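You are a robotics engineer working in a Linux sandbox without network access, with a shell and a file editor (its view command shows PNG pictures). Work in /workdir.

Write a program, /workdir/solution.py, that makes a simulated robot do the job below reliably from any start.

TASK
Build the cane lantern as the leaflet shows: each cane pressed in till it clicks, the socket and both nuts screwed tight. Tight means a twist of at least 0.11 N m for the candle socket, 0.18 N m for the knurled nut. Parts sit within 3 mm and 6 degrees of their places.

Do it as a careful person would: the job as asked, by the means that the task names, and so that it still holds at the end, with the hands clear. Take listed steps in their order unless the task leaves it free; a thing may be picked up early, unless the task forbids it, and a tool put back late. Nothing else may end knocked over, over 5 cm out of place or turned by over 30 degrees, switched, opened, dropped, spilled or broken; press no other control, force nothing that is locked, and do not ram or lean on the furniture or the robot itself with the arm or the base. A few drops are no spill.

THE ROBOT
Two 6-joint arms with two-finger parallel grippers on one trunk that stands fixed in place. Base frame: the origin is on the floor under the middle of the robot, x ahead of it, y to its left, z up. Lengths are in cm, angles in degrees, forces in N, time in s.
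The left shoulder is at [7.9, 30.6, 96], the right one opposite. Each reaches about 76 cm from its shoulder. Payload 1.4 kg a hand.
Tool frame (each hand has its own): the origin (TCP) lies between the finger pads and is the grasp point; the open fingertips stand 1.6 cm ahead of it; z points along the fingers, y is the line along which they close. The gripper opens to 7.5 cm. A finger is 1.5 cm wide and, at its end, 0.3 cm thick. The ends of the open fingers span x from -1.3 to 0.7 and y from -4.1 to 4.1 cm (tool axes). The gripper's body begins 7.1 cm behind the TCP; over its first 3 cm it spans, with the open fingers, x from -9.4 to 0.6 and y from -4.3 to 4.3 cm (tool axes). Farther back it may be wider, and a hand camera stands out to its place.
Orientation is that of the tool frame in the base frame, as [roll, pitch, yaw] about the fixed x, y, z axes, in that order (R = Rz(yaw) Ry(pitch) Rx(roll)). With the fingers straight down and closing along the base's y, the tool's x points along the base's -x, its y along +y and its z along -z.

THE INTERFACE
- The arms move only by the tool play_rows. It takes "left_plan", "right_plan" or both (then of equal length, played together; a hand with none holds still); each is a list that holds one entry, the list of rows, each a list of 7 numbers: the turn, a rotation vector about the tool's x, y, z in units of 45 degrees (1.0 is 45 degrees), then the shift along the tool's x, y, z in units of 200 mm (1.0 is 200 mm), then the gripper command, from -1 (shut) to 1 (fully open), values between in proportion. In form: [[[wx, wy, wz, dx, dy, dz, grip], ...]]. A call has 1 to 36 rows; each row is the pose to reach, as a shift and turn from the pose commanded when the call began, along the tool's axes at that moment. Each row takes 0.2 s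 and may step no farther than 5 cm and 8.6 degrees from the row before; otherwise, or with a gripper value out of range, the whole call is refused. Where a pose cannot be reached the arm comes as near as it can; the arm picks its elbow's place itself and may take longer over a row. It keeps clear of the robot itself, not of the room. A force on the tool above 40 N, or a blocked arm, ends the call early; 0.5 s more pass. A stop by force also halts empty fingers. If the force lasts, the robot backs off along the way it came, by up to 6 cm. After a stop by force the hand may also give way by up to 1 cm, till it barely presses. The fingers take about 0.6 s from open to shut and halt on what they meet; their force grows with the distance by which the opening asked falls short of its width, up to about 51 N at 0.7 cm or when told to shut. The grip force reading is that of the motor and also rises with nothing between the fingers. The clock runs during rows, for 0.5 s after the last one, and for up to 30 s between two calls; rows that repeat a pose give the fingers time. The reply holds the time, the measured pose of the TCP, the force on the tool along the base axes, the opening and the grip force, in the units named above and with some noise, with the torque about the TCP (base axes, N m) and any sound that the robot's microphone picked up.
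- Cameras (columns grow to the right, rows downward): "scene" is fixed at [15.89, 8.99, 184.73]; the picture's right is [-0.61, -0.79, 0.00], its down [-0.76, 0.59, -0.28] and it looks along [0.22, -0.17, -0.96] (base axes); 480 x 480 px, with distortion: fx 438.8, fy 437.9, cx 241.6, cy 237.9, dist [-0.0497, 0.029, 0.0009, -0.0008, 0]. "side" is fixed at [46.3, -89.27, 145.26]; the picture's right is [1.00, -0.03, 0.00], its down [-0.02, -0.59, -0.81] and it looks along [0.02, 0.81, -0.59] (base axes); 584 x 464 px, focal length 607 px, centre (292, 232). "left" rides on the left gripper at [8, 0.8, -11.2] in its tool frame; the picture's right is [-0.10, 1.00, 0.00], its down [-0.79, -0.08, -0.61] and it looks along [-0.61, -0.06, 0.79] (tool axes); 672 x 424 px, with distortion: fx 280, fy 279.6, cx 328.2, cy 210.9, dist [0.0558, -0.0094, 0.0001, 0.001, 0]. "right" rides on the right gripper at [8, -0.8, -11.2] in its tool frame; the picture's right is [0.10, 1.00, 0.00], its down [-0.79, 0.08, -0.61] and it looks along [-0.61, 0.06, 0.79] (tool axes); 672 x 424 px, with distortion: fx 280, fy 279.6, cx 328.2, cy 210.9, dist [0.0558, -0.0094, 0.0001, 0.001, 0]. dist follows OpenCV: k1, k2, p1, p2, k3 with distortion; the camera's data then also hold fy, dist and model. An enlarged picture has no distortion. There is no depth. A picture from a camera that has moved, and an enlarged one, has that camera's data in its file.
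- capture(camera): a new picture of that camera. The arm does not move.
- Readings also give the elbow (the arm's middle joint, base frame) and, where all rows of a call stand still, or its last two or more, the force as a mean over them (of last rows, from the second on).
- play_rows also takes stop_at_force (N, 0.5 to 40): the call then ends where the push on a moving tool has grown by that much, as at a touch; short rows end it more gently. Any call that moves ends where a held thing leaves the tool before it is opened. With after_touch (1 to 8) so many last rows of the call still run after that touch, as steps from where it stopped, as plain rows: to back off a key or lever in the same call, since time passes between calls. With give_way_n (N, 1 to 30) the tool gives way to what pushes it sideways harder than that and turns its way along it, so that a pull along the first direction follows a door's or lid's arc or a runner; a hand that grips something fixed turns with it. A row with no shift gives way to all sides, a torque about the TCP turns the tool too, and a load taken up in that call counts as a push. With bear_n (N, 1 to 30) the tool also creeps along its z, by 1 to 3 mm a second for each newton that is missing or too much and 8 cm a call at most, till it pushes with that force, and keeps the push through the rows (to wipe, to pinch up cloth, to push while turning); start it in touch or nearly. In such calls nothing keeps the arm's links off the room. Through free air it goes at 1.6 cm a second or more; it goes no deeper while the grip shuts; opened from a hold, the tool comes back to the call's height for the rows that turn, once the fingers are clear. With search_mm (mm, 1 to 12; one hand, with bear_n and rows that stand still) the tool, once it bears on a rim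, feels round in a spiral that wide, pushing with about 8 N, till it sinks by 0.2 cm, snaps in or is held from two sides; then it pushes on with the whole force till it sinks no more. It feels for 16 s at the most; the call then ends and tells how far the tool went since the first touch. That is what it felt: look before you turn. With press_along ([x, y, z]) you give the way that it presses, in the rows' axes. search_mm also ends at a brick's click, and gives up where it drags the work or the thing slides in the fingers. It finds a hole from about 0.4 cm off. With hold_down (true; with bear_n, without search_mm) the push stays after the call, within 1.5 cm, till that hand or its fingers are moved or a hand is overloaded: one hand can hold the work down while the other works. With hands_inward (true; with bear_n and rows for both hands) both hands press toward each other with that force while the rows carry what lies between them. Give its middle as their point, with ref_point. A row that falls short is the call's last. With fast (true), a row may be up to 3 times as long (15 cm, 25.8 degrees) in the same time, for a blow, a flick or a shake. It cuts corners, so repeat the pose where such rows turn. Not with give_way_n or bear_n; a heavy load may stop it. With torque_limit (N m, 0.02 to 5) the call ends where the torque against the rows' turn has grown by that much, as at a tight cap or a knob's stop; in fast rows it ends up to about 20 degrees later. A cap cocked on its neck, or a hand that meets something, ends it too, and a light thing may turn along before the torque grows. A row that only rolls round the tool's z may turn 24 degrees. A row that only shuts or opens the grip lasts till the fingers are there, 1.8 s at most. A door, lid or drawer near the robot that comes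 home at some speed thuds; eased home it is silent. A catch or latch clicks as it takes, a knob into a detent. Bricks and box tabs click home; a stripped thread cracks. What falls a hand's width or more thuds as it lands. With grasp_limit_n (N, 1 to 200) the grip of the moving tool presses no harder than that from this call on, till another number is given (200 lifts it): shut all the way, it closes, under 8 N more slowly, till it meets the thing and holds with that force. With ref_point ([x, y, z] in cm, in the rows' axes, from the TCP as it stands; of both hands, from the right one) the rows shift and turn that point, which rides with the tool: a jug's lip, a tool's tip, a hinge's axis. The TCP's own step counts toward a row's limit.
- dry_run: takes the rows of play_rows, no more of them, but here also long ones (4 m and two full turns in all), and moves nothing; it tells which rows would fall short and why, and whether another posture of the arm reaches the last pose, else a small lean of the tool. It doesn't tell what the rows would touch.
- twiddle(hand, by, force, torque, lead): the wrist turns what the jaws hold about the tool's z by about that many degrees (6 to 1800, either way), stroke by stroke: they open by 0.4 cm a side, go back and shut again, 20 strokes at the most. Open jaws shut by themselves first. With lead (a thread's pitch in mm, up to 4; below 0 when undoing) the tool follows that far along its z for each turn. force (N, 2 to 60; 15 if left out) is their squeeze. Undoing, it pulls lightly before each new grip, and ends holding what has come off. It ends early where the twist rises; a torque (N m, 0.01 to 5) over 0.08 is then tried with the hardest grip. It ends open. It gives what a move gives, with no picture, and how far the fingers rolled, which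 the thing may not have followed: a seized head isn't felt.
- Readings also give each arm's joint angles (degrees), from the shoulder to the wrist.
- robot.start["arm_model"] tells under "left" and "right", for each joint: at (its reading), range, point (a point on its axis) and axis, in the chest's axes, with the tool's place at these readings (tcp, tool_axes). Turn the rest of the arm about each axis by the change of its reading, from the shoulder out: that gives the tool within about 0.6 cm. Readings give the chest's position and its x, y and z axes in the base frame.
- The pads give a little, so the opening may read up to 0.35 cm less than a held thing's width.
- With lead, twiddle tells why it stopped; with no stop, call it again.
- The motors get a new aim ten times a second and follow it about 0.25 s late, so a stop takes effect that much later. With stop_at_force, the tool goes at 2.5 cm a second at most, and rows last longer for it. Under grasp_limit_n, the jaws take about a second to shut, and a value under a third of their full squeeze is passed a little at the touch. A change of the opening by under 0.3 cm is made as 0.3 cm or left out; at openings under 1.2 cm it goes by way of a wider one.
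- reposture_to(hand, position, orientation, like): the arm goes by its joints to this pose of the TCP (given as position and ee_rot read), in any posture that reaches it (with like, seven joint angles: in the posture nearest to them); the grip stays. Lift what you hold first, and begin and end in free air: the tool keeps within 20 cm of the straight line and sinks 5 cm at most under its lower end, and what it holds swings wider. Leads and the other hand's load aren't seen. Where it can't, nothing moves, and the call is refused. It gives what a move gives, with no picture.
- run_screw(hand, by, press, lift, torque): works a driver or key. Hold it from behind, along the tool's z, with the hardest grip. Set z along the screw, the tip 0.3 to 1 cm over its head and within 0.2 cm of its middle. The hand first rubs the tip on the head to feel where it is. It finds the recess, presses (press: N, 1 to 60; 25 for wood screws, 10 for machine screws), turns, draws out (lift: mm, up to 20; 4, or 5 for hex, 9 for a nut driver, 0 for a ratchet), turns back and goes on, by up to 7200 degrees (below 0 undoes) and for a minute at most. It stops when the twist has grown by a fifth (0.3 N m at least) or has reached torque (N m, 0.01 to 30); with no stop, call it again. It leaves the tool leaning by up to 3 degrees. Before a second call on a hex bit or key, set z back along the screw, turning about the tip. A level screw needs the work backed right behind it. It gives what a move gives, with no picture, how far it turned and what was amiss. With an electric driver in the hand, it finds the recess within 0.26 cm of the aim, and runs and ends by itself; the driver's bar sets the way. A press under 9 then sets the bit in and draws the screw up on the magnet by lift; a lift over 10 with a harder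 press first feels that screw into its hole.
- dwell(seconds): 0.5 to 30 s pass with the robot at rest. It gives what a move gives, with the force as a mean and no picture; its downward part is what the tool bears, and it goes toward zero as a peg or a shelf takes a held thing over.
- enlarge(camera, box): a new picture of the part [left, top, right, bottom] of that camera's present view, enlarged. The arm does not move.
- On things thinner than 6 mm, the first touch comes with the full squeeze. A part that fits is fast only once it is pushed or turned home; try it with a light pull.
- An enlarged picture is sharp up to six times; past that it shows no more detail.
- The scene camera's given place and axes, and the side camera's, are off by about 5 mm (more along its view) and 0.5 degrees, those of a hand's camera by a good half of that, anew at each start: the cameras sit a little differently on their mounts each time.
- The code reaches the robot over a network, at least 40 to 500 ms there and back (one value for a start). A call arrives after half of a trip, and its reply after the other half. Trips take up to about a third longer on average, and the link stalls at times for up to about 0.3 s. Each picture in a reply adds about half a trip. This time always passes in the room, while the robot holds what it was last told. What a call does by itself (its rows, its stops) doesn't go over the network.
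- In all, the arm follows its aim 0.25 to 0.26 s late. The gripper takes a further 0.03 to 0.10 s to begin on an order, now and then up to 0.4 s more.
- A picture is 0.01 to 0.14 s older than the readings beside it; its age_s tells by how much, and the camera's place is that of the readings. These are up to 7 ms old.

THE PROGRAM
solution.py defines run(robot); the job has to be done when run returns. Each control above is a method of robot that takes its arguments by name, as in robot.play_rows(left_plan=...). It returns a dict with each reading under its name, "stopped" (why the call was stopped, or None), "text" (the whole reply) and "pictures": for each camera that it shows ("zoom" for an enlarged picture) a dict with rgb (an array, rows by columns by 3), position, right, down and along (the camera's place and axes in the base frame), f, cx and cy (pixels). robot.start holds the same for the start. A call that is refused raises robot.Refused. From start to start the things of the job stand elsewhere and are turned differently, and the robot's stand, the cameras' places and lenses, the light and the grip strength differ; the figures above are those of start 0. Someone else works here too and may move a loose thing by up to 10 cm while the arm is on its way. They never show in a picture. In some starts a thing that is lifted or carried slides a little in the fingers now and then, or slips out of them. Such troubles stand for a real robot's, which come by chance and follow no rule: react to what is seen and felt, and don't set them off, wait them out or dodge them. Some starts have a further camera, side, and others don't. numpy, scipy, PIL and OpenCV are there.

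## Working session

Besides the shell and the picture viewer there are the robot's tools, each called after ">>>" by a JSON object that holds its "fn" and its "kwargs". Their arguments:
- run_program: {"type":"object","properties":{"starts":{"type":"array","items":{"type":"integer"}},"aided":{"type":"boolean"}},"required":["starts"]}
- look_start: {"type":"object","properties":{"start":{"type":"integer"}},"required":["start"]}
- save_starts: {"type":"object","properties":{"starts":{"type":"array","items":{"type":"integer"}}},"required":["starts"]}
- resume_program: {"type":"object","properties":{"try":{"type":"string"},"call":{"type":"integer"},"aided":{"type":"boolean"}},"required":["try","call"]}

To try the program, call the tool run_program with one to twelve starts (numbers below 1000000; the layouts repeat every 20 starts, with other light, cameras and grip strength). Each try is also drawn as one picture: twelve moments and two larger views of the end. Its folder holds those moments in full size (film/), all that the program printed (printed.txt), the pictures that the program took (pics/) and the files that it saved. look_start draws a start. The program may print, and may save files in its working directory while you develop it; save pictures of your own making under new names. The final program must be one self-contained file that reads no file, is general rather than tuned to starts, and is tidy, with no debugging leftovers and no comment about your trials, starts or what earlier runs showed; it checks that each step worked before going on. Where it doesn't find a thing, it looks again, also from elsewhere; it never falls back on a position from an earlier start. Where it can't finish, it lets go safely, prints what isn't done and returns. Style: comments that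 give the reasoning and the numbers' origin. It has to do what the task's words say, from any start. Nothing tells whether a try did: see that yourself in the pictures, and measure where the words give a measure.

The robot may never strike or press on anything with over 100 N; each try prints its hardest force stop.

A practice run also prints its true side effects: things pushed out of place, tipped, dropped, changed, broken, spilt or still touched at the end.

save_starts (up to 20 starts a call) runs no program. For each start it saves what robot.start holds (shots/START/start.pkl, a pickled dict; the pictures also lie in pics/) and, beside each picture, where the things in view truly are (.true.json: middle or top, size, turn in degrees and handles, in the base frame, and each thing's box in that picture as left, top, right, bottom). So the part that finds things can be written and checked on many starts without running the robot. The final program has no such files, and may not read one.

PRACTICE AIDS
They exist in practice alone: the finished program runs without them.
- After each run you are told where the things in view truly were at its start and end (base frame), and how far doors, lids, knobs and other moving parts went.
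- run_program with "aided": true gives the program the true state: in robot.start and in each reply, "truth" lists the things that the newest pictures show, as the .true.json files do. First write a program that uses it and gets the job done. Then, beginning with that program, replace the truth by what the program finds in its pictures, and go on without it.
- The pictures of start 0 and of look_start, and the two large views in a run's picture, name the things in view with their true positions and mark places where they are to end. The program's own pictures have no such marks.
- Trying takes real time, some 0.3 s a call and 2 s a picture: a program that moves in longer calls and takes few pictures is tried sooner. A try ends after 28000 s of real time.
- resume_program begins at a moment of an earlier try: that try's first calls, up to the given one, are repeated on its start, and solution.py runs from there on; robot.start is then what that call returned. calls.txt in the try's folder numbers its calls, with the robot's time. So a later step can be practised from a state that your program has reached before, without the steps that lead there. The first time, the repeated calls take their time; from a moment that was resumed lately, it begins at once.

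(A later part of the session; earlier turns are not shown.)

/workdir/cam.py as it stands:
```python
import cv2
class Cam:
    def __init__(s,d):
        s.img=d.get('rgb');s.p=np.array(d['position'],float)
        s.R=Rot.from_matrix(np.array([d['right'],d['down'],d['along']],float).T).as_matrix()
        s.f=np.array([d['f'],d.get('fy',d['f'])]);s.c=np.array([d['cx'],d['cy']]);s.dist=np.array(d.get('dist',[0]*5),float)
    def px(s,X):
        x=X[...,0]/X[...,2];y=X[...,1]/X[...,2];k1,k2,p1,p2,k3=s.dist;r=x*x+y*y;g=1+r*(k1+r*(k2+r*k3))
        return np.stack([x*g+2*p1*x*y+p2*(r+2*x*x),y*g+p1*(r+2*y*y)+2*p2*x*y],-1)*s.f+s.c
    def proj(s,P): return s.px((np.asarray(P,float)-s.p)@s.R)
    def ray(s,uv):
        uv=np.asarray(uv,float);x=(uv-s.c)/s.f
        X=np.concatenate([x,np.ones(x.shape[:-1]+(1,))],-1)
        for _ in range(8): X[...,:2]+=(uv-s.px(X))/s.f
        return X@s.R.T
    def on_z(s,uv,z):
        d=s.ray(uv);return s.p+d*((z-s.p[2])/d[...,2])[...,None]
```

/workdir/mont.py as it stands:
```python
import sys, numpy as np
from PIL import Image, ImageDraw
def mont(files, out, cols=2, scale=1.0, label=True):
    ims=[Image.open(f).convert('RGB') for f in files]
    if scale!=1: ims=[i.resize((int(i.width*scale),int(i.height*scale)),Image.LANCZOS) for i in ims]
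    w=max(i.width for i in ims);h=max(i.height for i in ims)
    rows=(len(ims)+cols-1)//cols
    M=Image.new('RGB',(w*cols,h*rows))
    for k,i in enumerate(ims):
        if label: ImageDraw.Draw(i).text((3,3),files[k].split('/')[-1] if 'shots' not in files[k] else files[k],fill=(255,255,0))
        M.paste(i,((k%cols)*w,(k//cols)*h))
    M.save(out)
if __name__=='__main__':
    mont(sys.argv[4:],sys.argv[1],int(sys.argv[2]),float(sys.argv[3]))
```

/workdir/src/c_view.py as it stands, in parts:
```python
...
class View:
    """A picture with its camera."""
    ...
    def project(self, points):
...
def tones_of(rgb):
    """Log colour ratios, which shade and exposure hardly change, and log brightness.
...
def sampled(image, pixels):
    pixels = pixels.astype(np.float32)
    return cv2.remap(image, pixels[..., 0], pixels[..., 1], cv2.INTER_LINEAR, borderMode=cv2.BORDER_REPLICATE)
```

View /workdir/tmp/a.png

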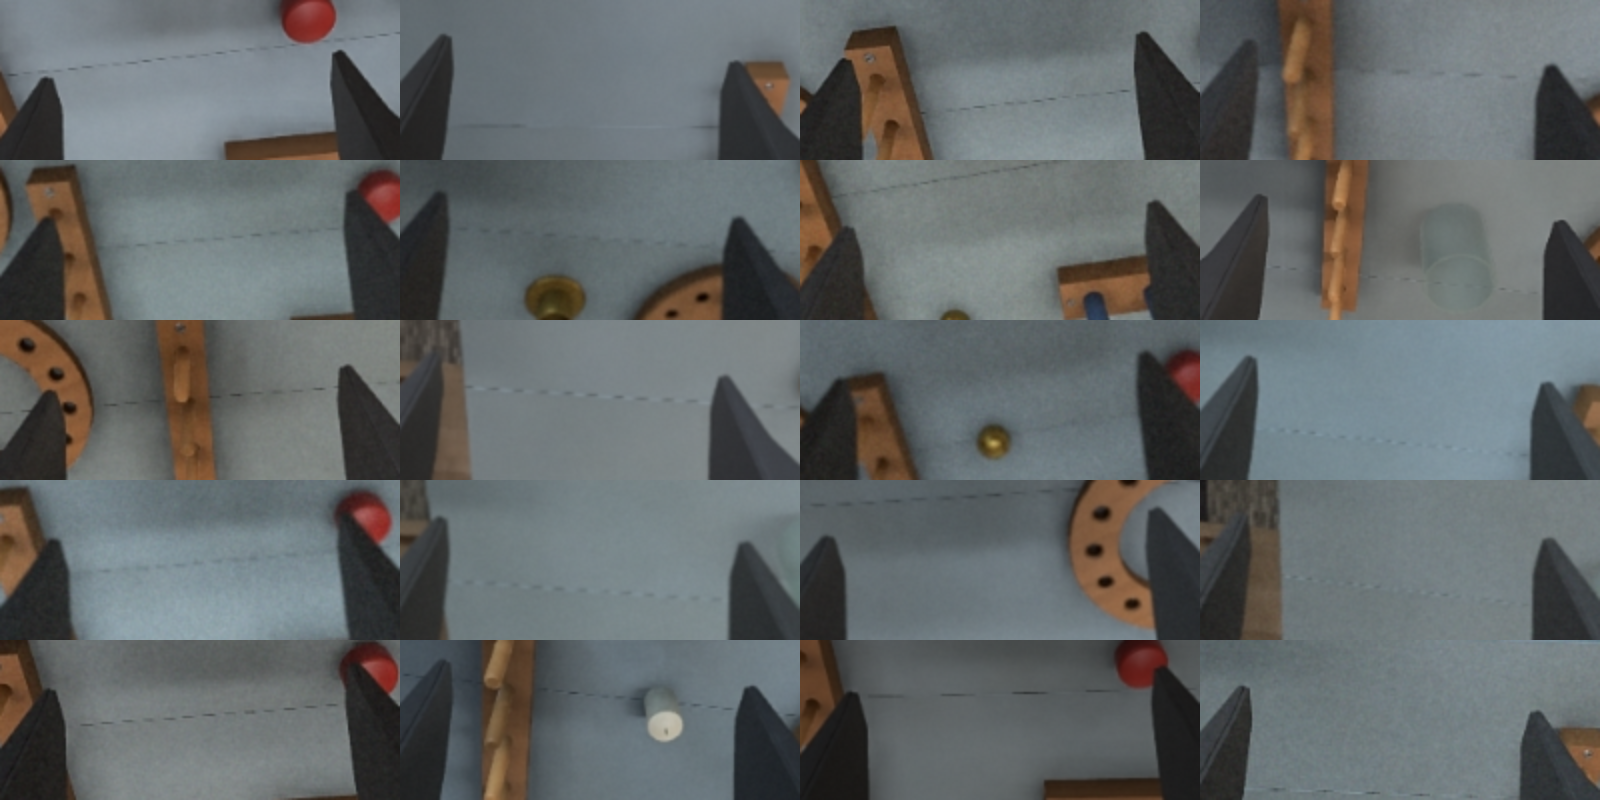

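```bash
cd /workdir && ls -la . src runs && cat src/a_geom.py src/c_view.py
```

```text
.:
total 116
drwxr-xr-x  8 agent agent  4096 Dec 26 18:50 .
drwxr-xr-x 22 root  root   4096 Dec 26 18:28 ..
-rw-r--r--  1 agent agent  1707 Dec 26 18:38 bot.py
-rw-r--r--  1 agent agent   887 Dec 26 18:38 cam.py
-rw-r--r--  1 agent agent   452 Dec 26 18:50 dev_tiles.py
-rw-r--r--  1 agent agent  3107 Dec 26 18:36 exp1.py
-rw-r--r--  1 agent agent  1496 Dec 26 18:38 exp2.py
-rw-r--r--  1 agent agent   878 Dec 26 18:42 exp3.py
-rw-r--r--  1 agent agent   808 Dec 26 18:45 exp4.py
-rw-r--r--  1 agent agent  1246 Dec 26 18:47 exp5.py
-rw-r--r--  1 agent agent  3992 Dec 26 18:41 fit0.py
-rw-r--r--  1 agent agent  1621 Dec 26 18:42 fit1.py
-rw-r--r--  1 agent agent  1852 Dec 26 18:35 kin.py
-rw-r--r--  1 agent agent  1907 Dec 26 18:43 meas.py
-rw-r--r--  1 agent agent   715 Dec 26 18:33 mont.py
drwxr-xr-x  2 agent agent  4096 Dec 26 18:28 pics
drwxr-xr-x 22 agent agent  4096 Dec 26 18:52 runs
drwxr-xr-x 22 agent agent  4096 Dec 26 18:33 shots
-rw-r--r--  1 agent agent 14213 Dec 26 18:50 solution.py
drwxr-xr-x  2 agent agent  4096 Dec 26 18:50 src
drwxr-xr-x  3 agent agent  4096 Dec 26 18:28 start0
-rw-r--r--  1 agent agent   602 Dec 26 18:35 t1.py
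-rw-r--r--  1 agent agent   789 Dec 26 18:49 t2.py
-rw-r--r--  1 agent agent   626 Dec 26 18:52 t3.py
drwxr-xr-x  2 agent agent  4096 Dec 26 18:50 tmp

runs:
total 88
drwxr-xr-x 22 agent agent 4096 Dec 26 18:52 .
drwxr-xr-x  8 agent agent 4096 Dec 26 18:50 ..
drwxr-xr-x  4 agent agent 4096 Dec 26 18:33 002_start0
drwxr-xr-x  4 agent agent 4096 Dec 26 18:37 003_start0
drwxr-xr-x  4 agent agent 4096 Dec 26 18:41 004_start0
drwxr-xr-x  4 agent agent 4096 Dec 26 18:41 004_start1
drwxr-xr-x  4 agent agent 4096 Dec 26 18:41 004_start20
drwxr-xr-x  4 agent agent 4096 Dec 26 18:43 005_start0
drwxr-xr-x  4 agent agent 4096 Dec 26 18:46 006_start0
drwxr-xr-x  4 agent agent 4096 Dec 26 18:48 007_start0
drwxr-xr-x  4 agent agent 4096 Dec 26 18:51 008_start10
drwxr-xr-x  4 agent agent 4096 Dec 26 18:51 008_start13
drwxr-xr-x  4 agent agent 4096 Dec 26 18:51 008_start14
drwxr-xr-x  4 agent agent 4096 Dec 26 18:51 008_start16
drwxr-xr-x  4 agent agent 4096 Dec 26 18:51 008_start17
drwxr-xr-x  4 agent agent 4096 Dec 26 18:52 008_start18
drwxr-xr-x  4 agent agent 4096 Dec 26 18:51 008_start19
drwxr-xr-x  4 agent agent 4096 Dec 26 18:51 008_start2
drwxr-xr-x  4 agent agent 4096 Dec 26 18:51 008_start3
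drwxr-xr-x  4 agent agent 4096 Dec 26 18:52 008_start4
drwxr-xr-x  4 agent agent 4096 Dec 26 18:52 008_start6
drwxr-xr-x  4 agent agent 4096 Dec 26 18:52 008_start7

src:
total 28
drwxr-xr-x 2 agent agent 4096 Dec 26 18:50 .
drwxr-xr-x 8 agent agent 4096 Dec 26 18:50 ..
-rw-r--r-- 1 agent agent 2633 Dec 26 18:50 a_geom.py
-rw-r--r-- 1 agent agent 2793 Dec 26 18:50 c_view.py
-rw-r--r-- 1 agent agent 8335 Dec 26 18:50 e_arm.py
"""Build the cane lantern: socket, candle, glass, twelve canes, ring and two nuts.

Lengths are in cm and angles in degrees unless a name says otherwise.  Poses are 4x4 matrices in the base
frame.  The scene camera finds the parts to about a centimetre.  Everything finer is seen by the hand that does
the work, by fitting a part's outline to an enlarged picture shortly before it is taken or put down.
"""
import cv2
import numpy as np
from scipy.ndimage import gaussian_filter1d
from scipy.optimize import least_squares

UP = np.array([0.0, 0.0, 1.0])


class Setback(Exception):
    """A step did not work; whoever catches this looks again and has another go."""


# ---------------------------------------------------------------- geometry

def rot(vector):
    """The rotation matrix of a rotation vector in degrees."""
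    return cv2.Rodrigues(np.radians(np.asarray(vector, float)))[0]


def rotvec(R):
    return np.degrees(cv2.Rodrigues(np.ascontiguousarray(R))[0].ravel())


def squared_up(M):
    """The rotation nearest to a matrix of rounded axes."""
    U, _, V = np.linalg.svd(M)
    return U @ V


def frame(position=(0, 0, 0), R=None):
    T = np.eye(4)
    T[:3, 3] = position
    if R is not None:
        T[:3, :3] = R
    return T


def inv(T):
    return frame(-T[:3, :3].T @ T[:3, 3], T[:3, :3].T)


def carried(T, points):
    return np.asarray(points, float) @ T[:3, :3].T + T[:3, 3]


def nudged(T, step):
    """T shifted by step[:3] and turned about its own origin by step[3:], both along the base axes."""
    return frame(T[:3, 3] + step[:3], rot(step[3:6]) @ T[:3, :3])


def gap_to(T, goal):
    """The step that nudges T onto goal."""
    return np.r_[goal[:3, 3] - T[:3, 3], rotvec(goal[:3, :3] @ T[:3, :3].T)]


def raised(T, height):
    return frame(T[:3, 3] + height * UP, T[:3, :3])


def upright(position, yaw=0.0):
    return frame(position, rot(yaw * UP))


def bearing(vector):
    return np.degrees(np.arctan2(vector[1], vector[0]))


def toward(angle):
    a = np.radians(angle)
    return np.stack([np.cos(a), np.sin(a), 0 * a], -1)


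def wrapped(angle, period=360.0):
    return (angle + period / 2) % period - period / 2


def tilt_of(T):
    return np.degrees(np.arccos(np.clip(T[2, 2], -1, 1)))


def flat_distance(a, b):
    return np.linalg.norm((np.asarray(a) - b)[..., :2], axis=-1)


def hand_pose(position, heading, lean=0.0):
    """Fingers down and closing level, leaning forward by lean; the camera looks along heading."""
    return frame(position, rot(heading * UP) @ rot([0, -lean, 0]) @ np.diag([-1.0, 1.0, -1.0]))


def heading_of(T):
    return bearing(T[:3, 1]) - 90


# ---------------------------------------------------------------- pictures

class View:
    """A picture with its camera."""

    def __init__(self, picture, pose=None):
        self.rgb = picture.get('rgb')
        self.pose = self.stated_pose(picture) if pose is None else pose
        self.f = np.array([picture['f'], picture.get('fy', picture['f'])], float)
        self.centre = np.array([picture['cx'], picture['cy']], float)
        self.dist = np.array(picture.get('dist', [0] * 5), float)
        self.size = np.array(self.rgb.shape[1::-1])
        self._tones = None

    @staticmethod
    def stated_pose(picture):
        axes = np.array([picture['right'], picture['down'], picture['along']], float).T
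        return frame(picture['position'], squared_up(axes))

    @property
    def tones(self):
        if self._tones is None:
            self._tones = tones_of(cv2.GaussianBlur(self.rgb.astype(np.float32), (0, 0), 1.0))
        return self._tones

    def project(self, points):
        X = (np.asarray(points, float) - self.pose[:3, 3]) @ self.pose[:3, :3]
        depth = np.maximum(X[..., 2], 0.5)
        x, y = X[..., 0] / depth, X[..., 1] / depth
        if self.dist.any():
            k1, k2, p1, p2, k3 = self.dist
            r = np.minimum(x * x + y * y, 2.5)  # beyond the picture's corners the polynomial would fold back
            g = 1 + r * (k1 + r * (k2 + r * k3))
            x, y = x * g + 2 * p1 * x * y + p2 * (r + 2 * x * x), y * g + p1 * (r + 2 * y * y) + 2 * p2 * x * y
        return np.stack([x, y], -1) * self.f + self.centre

    def shows(self, pixels, margin=0):
        return np.all((pixels >= margin) & (pixels <= self.size - 1 - margin), axis=-1)

    def pixels_per_cm(self, point):
        return self.f[0] / max((point - self.pose[:3, 3]) @ self.pose[:3, 2], 1.0)

    def box_round(self, points):
        """The part of the picture that holds these points, or None if they are out of sight."""
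        pixels = self.project(points)
        low, high = np.maximum(pixels.min(0), 0), np.minimum(pixels.max(0), self.size)
        return [int(v) for v in np.r_[low, high]] if np.all(high - low > 12) else None


WARM, GREEN, LIGHT = 0, 1, 2


def tones_of(rgb):
    """Log colour ratios, which shade and exposure hardly change, and log brightness.

    Against the blue-grey table WARM is about +1 for wood and brass and +0.2 for the candle.  GREEN is about
    +0.3 for brass, -0.05 for wood and +0.03 for the glass.
    """
    r, g, b = np.log(np.moveaxis(rgb, -1, 0) + 8)
    return np.stack([r - b, g - (r + b) / 2, (r + g) / 2], -1).astype(np.float32)


def sampled(image, pixels):
    pixels = pixels.astype(np.float32)
    return cv2.remap(image, pixels[..., 0], pixels[..., 1], cv2.INTER_LINEAR, borderMode=cv2.BORDER_REPLICATE)
```

```bash
cd /workdir && cat src/e_arm.py && cat dev_tiles.py && cat fit0.py
```

```text
# ---------------------------------------------------------------- one arm

JOINTS = [0, 1, 3, 4, 5, 6]  # the third of the seven listed joints never moves
SPRINGS = np.radians([80, 80, 80, 10, 10, 10])  # N m per degree that a joint lags, from pressing on a table
FULL_OPENING = 7.5


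class Arm:
    """Moves one arm to true poses.

    The readings are off by some degrees, nearly all of it as a fixed offset in each joint.  Once these offsets
    and the camera's seat are known, poses are converted between "as read" and "true" both ways.
    """

    def __init__(self, robot, side):
        self.robot, self.side = robot, side
        start, model = robot.start, robot.start['arm_model'][side]
        chest = frame(start['chest position'], squared_up(np.array(start['chest axes']).T))
        self.rest = np.array(model['at'])[JOINTS]
        self.limits = np.array(model['range'], float)[JOINTS]
        self.pivots = carried(chest, np.array(model['point'])[JOINTS])
        self.axes = np.array(model['axis'])[JOINTS] @ chest[:3, :3].T
        self.axes /= np.linalg.norm(self.axes, axis=1)[:, None]
        self.rest_tool = chest @ frame(model['tcp'], squared_up(np.array(model['tool_axes']).T))
        self.shoulder = self.pivots[0]
        self.outward = np.sign(self.shoulder[1])
        self.offsets = np.zeros(6)
        self.opening = FULL_OPENING
        self.take_readings(start)
        self.command = self.read.copy()
        self.lens = start['pictures'][side]
        self.stated_seat = inv(self.read) @ View.stated_pose(self.lens)
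        self.seat = self.stated_seat.copy()

    # Kinematics

    def forward(self, q):
        """The tool's pose, and its Jacobian in cm and degrees per degree."""
        R, t, axes, pivots = np.eye(3), np.zeros(3), [], []
        for axis, pivot, angle in zip(self.axes, self.pivots, q - self.rest):
            axes.append(R @ axis)
            pivots.append(R @ pivot + t)
            turn = rot(axis * angle)
            t, R = t + R @ (pivot - turn @ pivot), R @ turn
        T = frame(t, R) @ self.rest_tool
        return T, np.vstack([np.radians(np.cross(axes, T[:3, 3] - pivots)).T, np.transpose(axes)])

    def solve(self, T):
        """Joint angles for a pose, and how far (cm, or 3 degrees) they fall short of it."""
        swing = bearing(T[:3, 3] - self.shoulder)
        q = np.array([swing * self.axes[0, 2], 30, 95, 50, 90, 0.0])
        seed, jacobian = self.forward(q)
        q[5] = wrapped(heading_of(T) - heading_of(seed)) * np.sign(jacobian[5, 5])
        weight = np.array([1, 1, 1, 0.35, 0.35, 0.35])
        for _ in range(30):
            q = np.clip(q, *self.limits.T)
            now, jacobian = self.forward(q)
            miss, jacobian = gap_to(now, T) * weight, jacobian * weight[:, None]
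            if np.linalg.norm(miss) < 0.003:
                break
            step = np.linalg.solve(jacobian.T @ jacobian + 1e-4 * np.eye(6), jacobian.T @ miss)
            q = q + step * min(1, 25 / np.abs(step).max())
        return q, np.linalg.norm(miss)

    def slack(self, T):
        """Degrees left to the nearest joint stop at a true pose; negative where it is out of reach."""
        q, miss = self.solve(T)
        if miss > 0.05:
            return -miss
        q = q - self.offsets
        room = np.minimum(q - self.limits[:, 0], self.limits[:, 1] - q)
        room[2] -= 25  # the elbow is straight at about 15 degrees, and a nearly straight arm is hard to steer
        return room.min()

    def as_true(self, read, q):
        return self.forward(q + self.offsets)[0] @ inv(self.forward(q)[0]) @ read

    def as_read(self, T):
        q = self.solve(T)[0]
        return self.forward(q - self.offsets)[0] @ inv(self.forward(q)[0]) @ T

    # Readings

    def take_readings(self, reply):
        roll, pitch, yaw = reply[self.side + '_ee_rot']
        self.read = frame(reply[self.side + '_position'], rot([0, 0, yaw]) @ rot([0, pitch, 0]) @ rot([roll, 0, 0]))
        self.q = np.array(reply[self.side + '_joint angles'])[JOINTS]
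        self.width = reply[self.side + '_width']
        self.force = np.array(reply.get(self.side + '_mean force', reply[self.side + '_contact_force']))
        self.reply = reply

    @property
    def pose(self):
        return self.as_true(self.read, self.q)

    @property
    def lag(self):
        """How far the tool stays above its command: 0.2 to 0.5 going down in free air, more on contact."""
        return self.read[2, 3] - self.command[2, 3]

    def look(self, points=None):
        """A picture from the hand's camera at its true pose, enlarged round the points if some are given."""
        box = None if points is None else View(self.lens, self.pose @ self.seat).box_round(points)
        if box is None:
            picture = self.robot.capture(camera=self.side)['pictures'][self.side]
        else:
            picture = self.robot.enlarge(camera=self.side, box=box)['pictures']['zoom']
        self.read = View.stated_pose(picture) @ inv(self.stated_seat)
        return View(picture, self.pose @ self.seat)

    # Moves

    def play(self, commands, openings=None, **options):
        """Play commands (poses as read), one a row, with the opening asked in each row."""
        openings = [self.opening] * len(commands) if openings is None else openings
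        for first in range(0, len(commands), 36):
            part = commands[first:first + 36]
            steps = [inv(self.command) @ T for T in part]
            rows = [np.r_[rotvec(s[:3, :3]) / 45, s[:3, 3] / 20, 2 * w / FULL_OPENING - 1].tolist()
                    for s, w in zip(steps, openings[first:])]
            self.take_readings(self.robot.play_rows(**{self.side + '_plan': [rows]}, **options))
            self.command, self.opening = part[-1], openings[first + len(part) - 1]
            if self.reply['stopped']:
                self.command = self.read.copy()
                return False
        return True

    def path(self, start, goal, speed):
        """Rows from one command to another, swinging round the shoulder as the arm does."""
        def about_shoulder(T):
            arm = T[:3, 3] - self.shoulder
            swing = bearing(arm)
            roll = wrapped(heading_of(T) - swing)
            return np.array([np.hypot(*arm[:2]), swing, arm[2], roll]), rot(-(swing + roll) * UP) @ T[:3, :3]

        (a, Ra), (b, Rb) = about_shoulder(start), about_shoulder(goal)
        bend = rotvec(Ra.T @ Rb)
        length = np.linalg.norm([b[0] - a[0], np.radians(b[1] - a[1]) * max(a[0], b[0]), b[2] - a[2]])
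        turn = np.hypot(b[1] + b[3] - a[1] - a[3], np.linalg.norm(bend))
        count = int(max(1, np.ceil(length / (0.2 * speed)), np.ceil(turn / 7.5)))  # a row lasts 0.2 s
        rows = []
        for s in np.arange(1, count + 1) / count:
            reach, swing, height, roll = a + (b - a) * s
            rows.append(frame(self.shoulder + reach * toward(swing) + height * UP,
                              rot((swing + roll) * UP) @ Ra @ rot(bend * s)))
        return rows

    def move(self, *goals, speed=16.0, opening=None):
        """Go through true poses, at speed in cm/s, and rest a row at the last."""
        rows = [self.command]
        for goal in goals:
            rows += self.path(rows[-1], self.as_read(goal), speed)
        if opening is not None:
            self.opening = opening
        if not self.play(rows[1:] + rows[-1:]):
            raise Setback('a move was stopped: %s' % self.reply['stopped'])

    def steer(self, goal, speed=4.0):
        """A short move to a true pose that makes up for the way the tool now trails its command."""
        target = nudged(self.command, gap_to(self.read, self.as_read(goal)))
        if not self.play(self.path(self.command, target, speed) + [target]):
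            raise Setback('a move was stopped: %s' % self.reply['stopped'])

    def grip(self, opening, force=None):
        options = {} if force is None else {'grasp_limit_n': force}
        self.play([self.command] * 2, [opening] * 2, **options)

    def park(self):
        """Out to the side, where the arm hides nothing of the table and leaves the other one room."""
        swing = 70 * self.outward
        goal = hand_pose(np.r_[(self.shoulder + 27 * toward(swing))[:2], self.shoulder[2] + 2], swing, 10)
        self.move(goal, speed=20)

import pickle
def run(robot):
    arms=[Arm(robot,s) for s in('left','right')]
    for a in arms: a.park()
    full=robot.capture(camera='scene')['pictures']['scene'];v=View(full);out=[full]
    for x in(22,53):
        for y in(-62,-31,0,31):
            box=v.box_round([[x+i,y+j,75] for i in(0,31) for j in(0,31)])
            if box: out.append(robot.enlarge(camera='scene',box=box)['pictures']['zoom'])
    pickle.dump(out,open('tiles.pkl','wb'))
from kin import *
exec(open('cam.py').read())
import pickle,sys
from scipy.optimize import least_squares
from scipy.ndimage import gaussian_filter1d
def chans(img):
    f=cv2.GaussianBlur(img.astype(np.float32),(0,0),1.0)+6
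    L=np.log(f)
    return dict(wood=L[...,0]-L[...,2],lum=np.log(f[...,0]+f[...,1]))
def circ(c,r,n,a0=0,a1=360):
    a=np.radians(np.linspace(a0,a1,n,endpoint=False));d=np.c_[np.cos(a),np.sin(a),0*a]
    return c+r*d,d
def search(ch,uv,n,L):
    t=np.arange(-L-3,L+3.1,.5,dtype=np.float32)
    P=(uv[:,None]+n[:,None]*t[None,:,None]).astype(np.float32)
    v=cv2.remap(ch,P[...,0],P[...,1],cv2.INTER_LINEAR,borderMode=cv2.BORDER_REPLICATE)
    g=gaussian_filter1d(v,1.5,axis=1,order=1)[:,5:-5]*2;t=t[5:-5]
    k=np.argmax(g[:,1:-1],1)+1;i=np.arange(len(k));a,b,c=g[i,k-1],g[i,k],g[i,k+1]
    off=t[k]+.5*np.clip((a-c)/np.minimum(2*(a-2*b+c),-1e-9),-1,1)
    ins=(uv[:,0]>4)&(uv[:,0]<ch.shape[1]-5)&(uv[:,1]>4)&(uv[:,1]<ch.shape[0]-5)
    return off,b*ins
def normals(cam,P,N):
    T=np.cross([0,0,1.],N);uv=cam.proj(P);t=cam.proj(P+.01*T)-uv;n=np.c_[t[:,1],-t[:,0]];n/=np.linalg.norm(n,axis=1)[:,None]
    s=np.sign(((cam.proj(P+.01*N)-uv)*n).sum(1));return uv,n*s[:,None]
def moved(cam,x,C):
    import copy;c=copy.copy(cam);Q=rv(x[3:6]);c.R=Q@cam.R;c.p=C+Q@(cam.p-C)+x[:3];return c
def holes(C,yaw,RH,foot):
    k=[i for i in range(14) if not(foot and i%7==0)];a=np.radians(yaw+np.array(k)*360/14)
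    return C+RH*np.c_[np.cos(a),np.sin(a),0*a]
def init(cam,ch,C,yaw,RH,foot):
    g=np.arange(-13,13,.08);X,Y=np.meshgrid(g,g)
    uv=cam.proj(np.stack([X+C[0],Y+C[1],0*X+C[2]],-1)).astype(np.float32)
    top=cv2.remap(ch['lum'],uv[...,0],uv[...,1],cv2.INTER_LINEAR,borderMode=cv2.BORDER_REPLICATE)
    d=cv2.GaussianBlur(top,(0,0),7)-cv2.GaussianBlur(top,(0,0),3.5)
    mx=(d==cv2.dilate(d,np.ones((15,15))))&(d>.1);pts=np.c_[X[mx],Y[mx]]+C[:2]
    H=holes(C,yaw,RH,foot)[:,:2];best=None
    for s in(.92,.96,1,1.04,1.08):
      for da in(-8,-4,0,4,8):
        Hh=(holes(C*0,yaw+da,RH*s,foot)[:,:2])
        cand=(pts[:,None]-Hh[None]).reshape(-1,2);cand=cand[np.linalg.norm(cand-C[:2],axis=1)<4]
        if not len(cand):continue
        D=np.linalg.norm(cand[:,None,None]+Hh[None,:,None]-pts[None,None],axis=3);sc=np.exp(-D.min(2)**2/.3).sum(1);k=sc.argmax()
        if best is None or sc[k]>best[0]:best=(sc[k],D[k].argmin(1),D[k].min(1)<.7)
    ok=best[2];uv=cam.proj(np.c_[pts[best[1]],np.full(len(H),C[2])])[ok];P=holes(C,yaw,RH,foot)[ok]
    r=least_squares(lambda x:np.r_[(moved(cam,x,C).proj(P)-uv).ravel(),x[:3]/3,x[3:]*10],np.zeros(6),loss='soft_l1',f_scale=2)
    return r.x
def fit(pic,C,yaw,foot,RH,rh,dz):
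    cam=Cam(pic);ch=chans(cam.img);Ch=C-[0,0,dz];x=init(cam,ch,Ch,yaw,RH,foot)
    PN=[circ(h,rh,24) for h in holes(Ch,yaw,RH,foot)];P=np.vstack([a for a,b in PN]);N=np.vstack([b for a,b in PN])
    for L in(5,3,2):
        c=moved(cam,x,Ch);uv,n=normals(c,P,N);off,w=search(ch['lum'],uv,n,L);tg=uv+n*off[:,None];w=np.clip(w/.12,0,1)**2
        r=least_squares(lambda x:((moved(cam,x,Ch).proj(P)-tg)*n).sum(1)*w,x,loss='cauchy',f_scale=.5);x=r.x
    return moved(cam,x,Ch),cam,np.median(np.abs(r.fun[w>.5])),np.median(r.fun[w>.5]),ch
if __name__=='__main__':
  out={}
  for run in('004_start0','004_start1','004_start20'):
    data,st=pickle.load(open(f'runs/{run}/data.pkl','rb'));T={t['name']:t for t in st['truth']}
    for d in data:
        foot=d['h']=='right';t=T['lantern foot' if foot else 'lantern ring'];C=np.array(t['centre']);C[2]=75.6 if foot else 75.4
        c,c0,e,m,ch=fit(d['pic'],C,t['yaw'],foot,6.4,.47 if foot else .52,.08 if foot else .2)
        d['cam']=c;d['cam0']=c0;d['C']=C;d['yaw']=t['yaw']
        if run=='004_start0':print(d['h'],np.round(c.p-c0.p,2),np.round(np.degrees(rlog(c.R@c0.R.T)),2),'%.2f %.2f'%(e,m),d['r'][d['h']+'_joint angles'])
    out[run]=(data,st)
  for run in out:
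    for d in out[run][0]: d['cam']=d['cam'].__dict__;d['cam0']=d['cam0'].__dict__
  pickle.dump(out,open('tmp/fits.pkl','wb'))
```

View /workdir/start0/pics/000_scene.png

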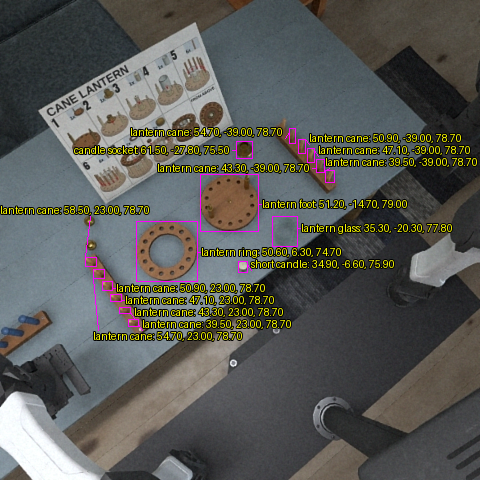

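```bash
cd /workdir && ls runs/002_start0/pics runs/003_start0/pics runs/005_start0/pics | head -80; cat > t4.py <<'E'
exec(open('src/a_geom.py').read());exec(open('src/c_view.py').read())
import pickle,sys
def mosaic(pics,z=74.5,px=8):
    xs=np.arange(90,15,-1/px);ys=np.arange(65,-65,-1/px)
    G=np.stack(list(np.meshgrid(xs,ys,indexing='ij'))+[np.full((len(xs),len(ys)),z)],-1)
    out=np.zeros(G.shape,np.uint8);best=np.zeros(G.shape[:2])
    for i,p in enumerate(pics):
        v=View(p);uv=v.project(G);m=np.minimum(uv,v.size-1-uv).min(-1)
        m=np.where(m>0,m*(1e-3 if i==0 else 1),0)
        k=m>best;out[k]=sampled(v.rgb,uv)[k];best[k]=m[k]
    return out
for k in sys.argv[1:]:
    pics=pickle.load(open(f'runs/008_start{k}/tiles.pkl','rb'))
    print(k,[(p['rgb'].shape,round(p['f'])) for p in pics])
    cv2.imwrite(f'tmp/mos{k}.png',mosaic(pics)[...,::-1])
E
python3 t4.py 2 3 4 6 7 10 13 14 16 17 18 19; python3 mont.py tmp/m.png 2 0.9 tmp/mos{2,6,14,17}.png
```

```text
runs/002_start0/pics:
000_left.json
000_left.png
000_right.json
000_right.png
000_scene.json
000_scene.png
000_side.json
000_side.png
001_zoom.json
001_zoom.png
002_zoom.json
002_zoom.png
003_zoom.json
003_zoom.png
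004_zoom.json
004_zoom.png
005_zoom.json
005_zoom.png
006_zoom.json
006_zoom.png
007_zoom.json
007_zoom.png
008_zoom.json
008_zoom.png
009_zoom.json
009_zoom.png
010_zoom.json
010_zoom.png
011_zoom.json
011_zoom.png
012_zoom.json
012_zoom.png
013_zoom.json
013_zoom.png

runs/003_start0/pics:
000_left.json
000_left.png
000_right.json
000_right.png
000_scene.json
000_scene.png
000_side.json
000_side.png
004_right.json
004_right.png
005_zoom.json
005_zoom.png
049_right.json
049_right.png
050_side.json
050_side.png
051_scene.json
051_scene.png
052_zoom.json
052_zoom.png
054_zoom.json
054_zoom.png
057_zoom.json
057_zoom.png

runs/005_start0/pics:
000_left.json
000_left.png
000_right.json
000_right.png
000_scene.json
000_scene.png
000_side.json
000_side.png
001_zoom.json
001_zoom.png
002_zoom.json
002_zoom.png
003_zoom.json
003_zoom.png
004_zoom.json
004_zoom.png
005_zoom.json
2 [((480, 480, 3), 377), ((480, 480, 3), 1127), ((480, 480, 3), 1198), ((480, 480, 3), 1256), ((480, 480, 3), 1294), ((480, 480, 3), 1168), ((480, 480, 3), 1225), ((480, 480, 3), 1260), ((480, 480, 3), 1309)]
3 [((480, 480, 3), 423), ((480, 480, 3), 1674), ((480, 480, 3), 1620), ((480, 480, 3), 1535), ((480, 480, 3), 1508), ((480, 480, 3), 1627), ((480, 480, 3), 1585), ((480, 480, 3), 1530), ((480, 480, 3), 1485)]
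4 [((480, 480, 3), 414), ((480, 480, 3), 1337), ((480, 480, 3), 1330), ((480, 480, 3), 1306), ((480, 480, 3), 1259), ((480, 480, 3), 1337), ((480, 480, 3), 1287), ((480, 480, 3), 1244), ((480, 480, 3), 1246)]
6 [((480, 480, 3), 443), ((480, 480, 3), 1082), ((480, 480, 3), 1214), ((480, 480, 3), 1283), ((480, 480, 3), 1341), ((480, 480, 3), 1253), ((480, 480, 3), 1301), ((480, 480, 3), 1369), ((480, 480, 3), 1429)]
7 [((480, 480, 3), 372), ((480, 480, 3), 1256), ((480, 480, 3), 1290), ((480, 480, 3), 1318), ((480, 480, 3), 1321), ((480, 480, 3), 1338), ((480, 480, 3), 1374), ((480, 480, 3), 1374), ((480, 480, 3), 1374)]
10 [((480, 480, 3), 450), ((480, 480, 3), 1303), ((480, 480, 3), 1249), ((480, 480, 3), 1173), ((480, 480, 3), 1133), ((480, 480, 3), 1322), ((480, 480, 3), 1262), ((480, 480, 3), 1214), ((480, 480, 3), 1144)]
13 [((480, 480, 3), 608), ((480, 480, 3), 2170), ((480, 480, 3), 1904), ((480, 480, 3), 1980), ((480, 480, 3), 2023), ((480, 480, 3), 2488), ((480, 480, 3), 2065), ((480, 480, 3), 2136), ((480, 480, 3), 2236)]
14 [((480, 480, 3), 392), ((480, 480, 3), 1170), ((480, 480, 3), 1232), ((480, 480, 3), 1260), ((480, 480, 3), 1273), ((480, 480, 3), 1239), ((480, 480, 3), 1263), ((480, 480, 3), 1291), ((480, 480, 3), 1319)]
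16 [((480, 480, 3), 454), ((480, 480, 3), 1106), ((480, 480, 3), 1230), ((480, 480, 3), 1288), ((480, 480, 3), 1393), ((480, 480, 3), 1248), ((480, 480, 3), 1309), ((480, 480, 3), 1360), ((480, 480, 3), 1422)]
17 [((480, 480, 3), 388), ((480, 480, 3), 1377), ((480, 480, 3), 1389), ((480, 480, 3), 1393), ((480, 480, 3), 1378), ((480, 480, 3), 1426), ((480, 480, 3), 1436), ((480, 480, 3), 1417), ((480, 480, 3), 1409)]
18 [((480, 480, 3), 344), ((480, 480, 3), 1334), ((480, 480, 3), 1324), ((480, 480, 3), 1298), ((480, 480, 3), 1255), ((480, 480, 3), 1394), ((480, 480, 3), 1401), ((480, 480, 3), 1409), ((480, 480, 3), 1364)]
19 [((480, 480, 3), 491), ((480, 480, 3), 1856), ((480, 480, 3), 1879), ((480, 480, 3), 1913), ((480, 480, 3), 1881), ((480, 480, 3), 1947), ((480, 480, 3), 1986), ((480, 480, 3), 2018), ((480, 480, 3), 2041)]
```

View /workdir/tmp/m.png

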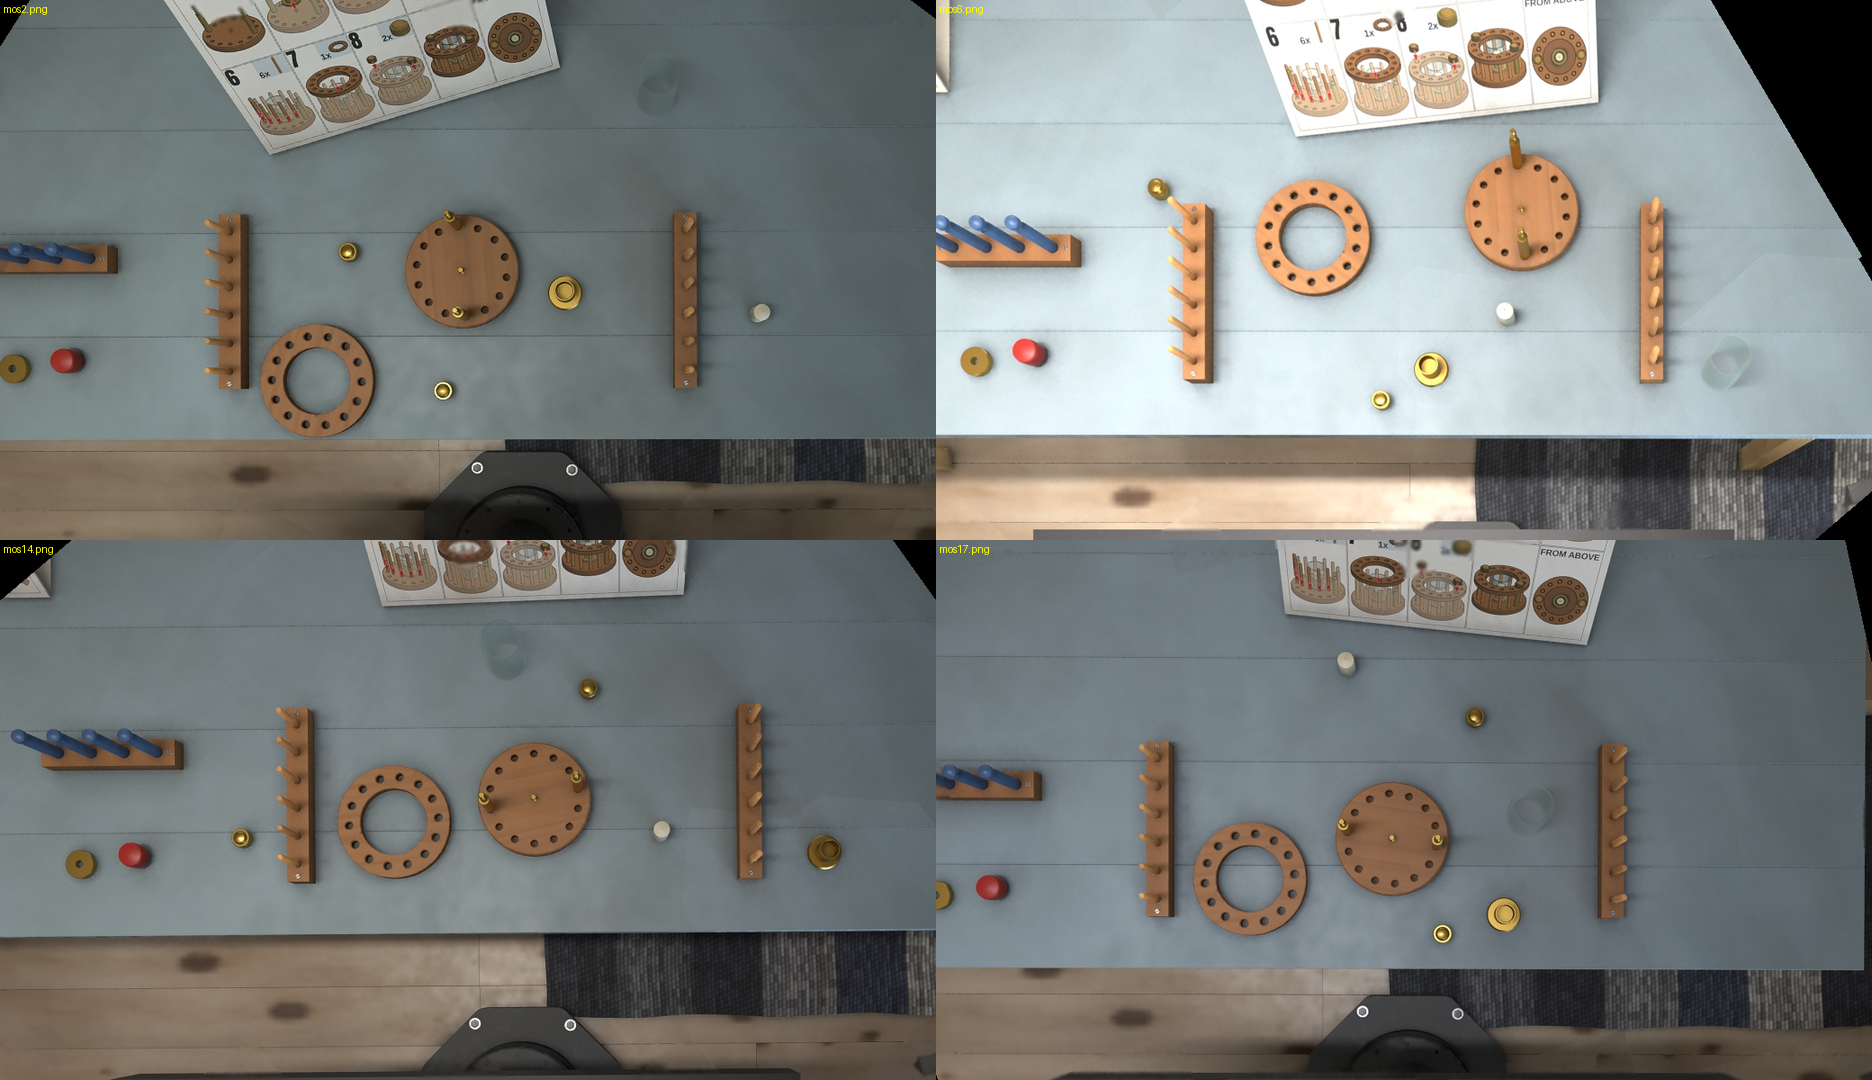

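```bash
cd /workdir && cat > t5.py <<'E'
exec(open('src/a_geom.py').read());exec(open('src/c_view.py').read())
rows=[]
for k in (2,3,6,13,14,17):
    im=cv2.imread(f'tmp/mos{k}.png')[...,::-1].astype(np.float32)
    im=cv2.resize(cv2.GaussianBlur(im,(0,0),1.5),None,fx=.35,fy=.35,interpolation=cv2.INTER_AREA)
    t=tones_of(im);o=[]
    from scipy.ndimage import median_filter
    for c,s in((0,.25),(1,.04),(2,.4)):
        d=t[...,c]-median_filter(t[...,c],31);o.append(np.clip(128+d/s*128,0,255))
    rows.append(np.hstack(o)[10:175])
cv2.imwrite('tmp/m.png',np.vstack(rows).astype(np.uint8))
E
python3 t5.py
```

```text
(no output)
```

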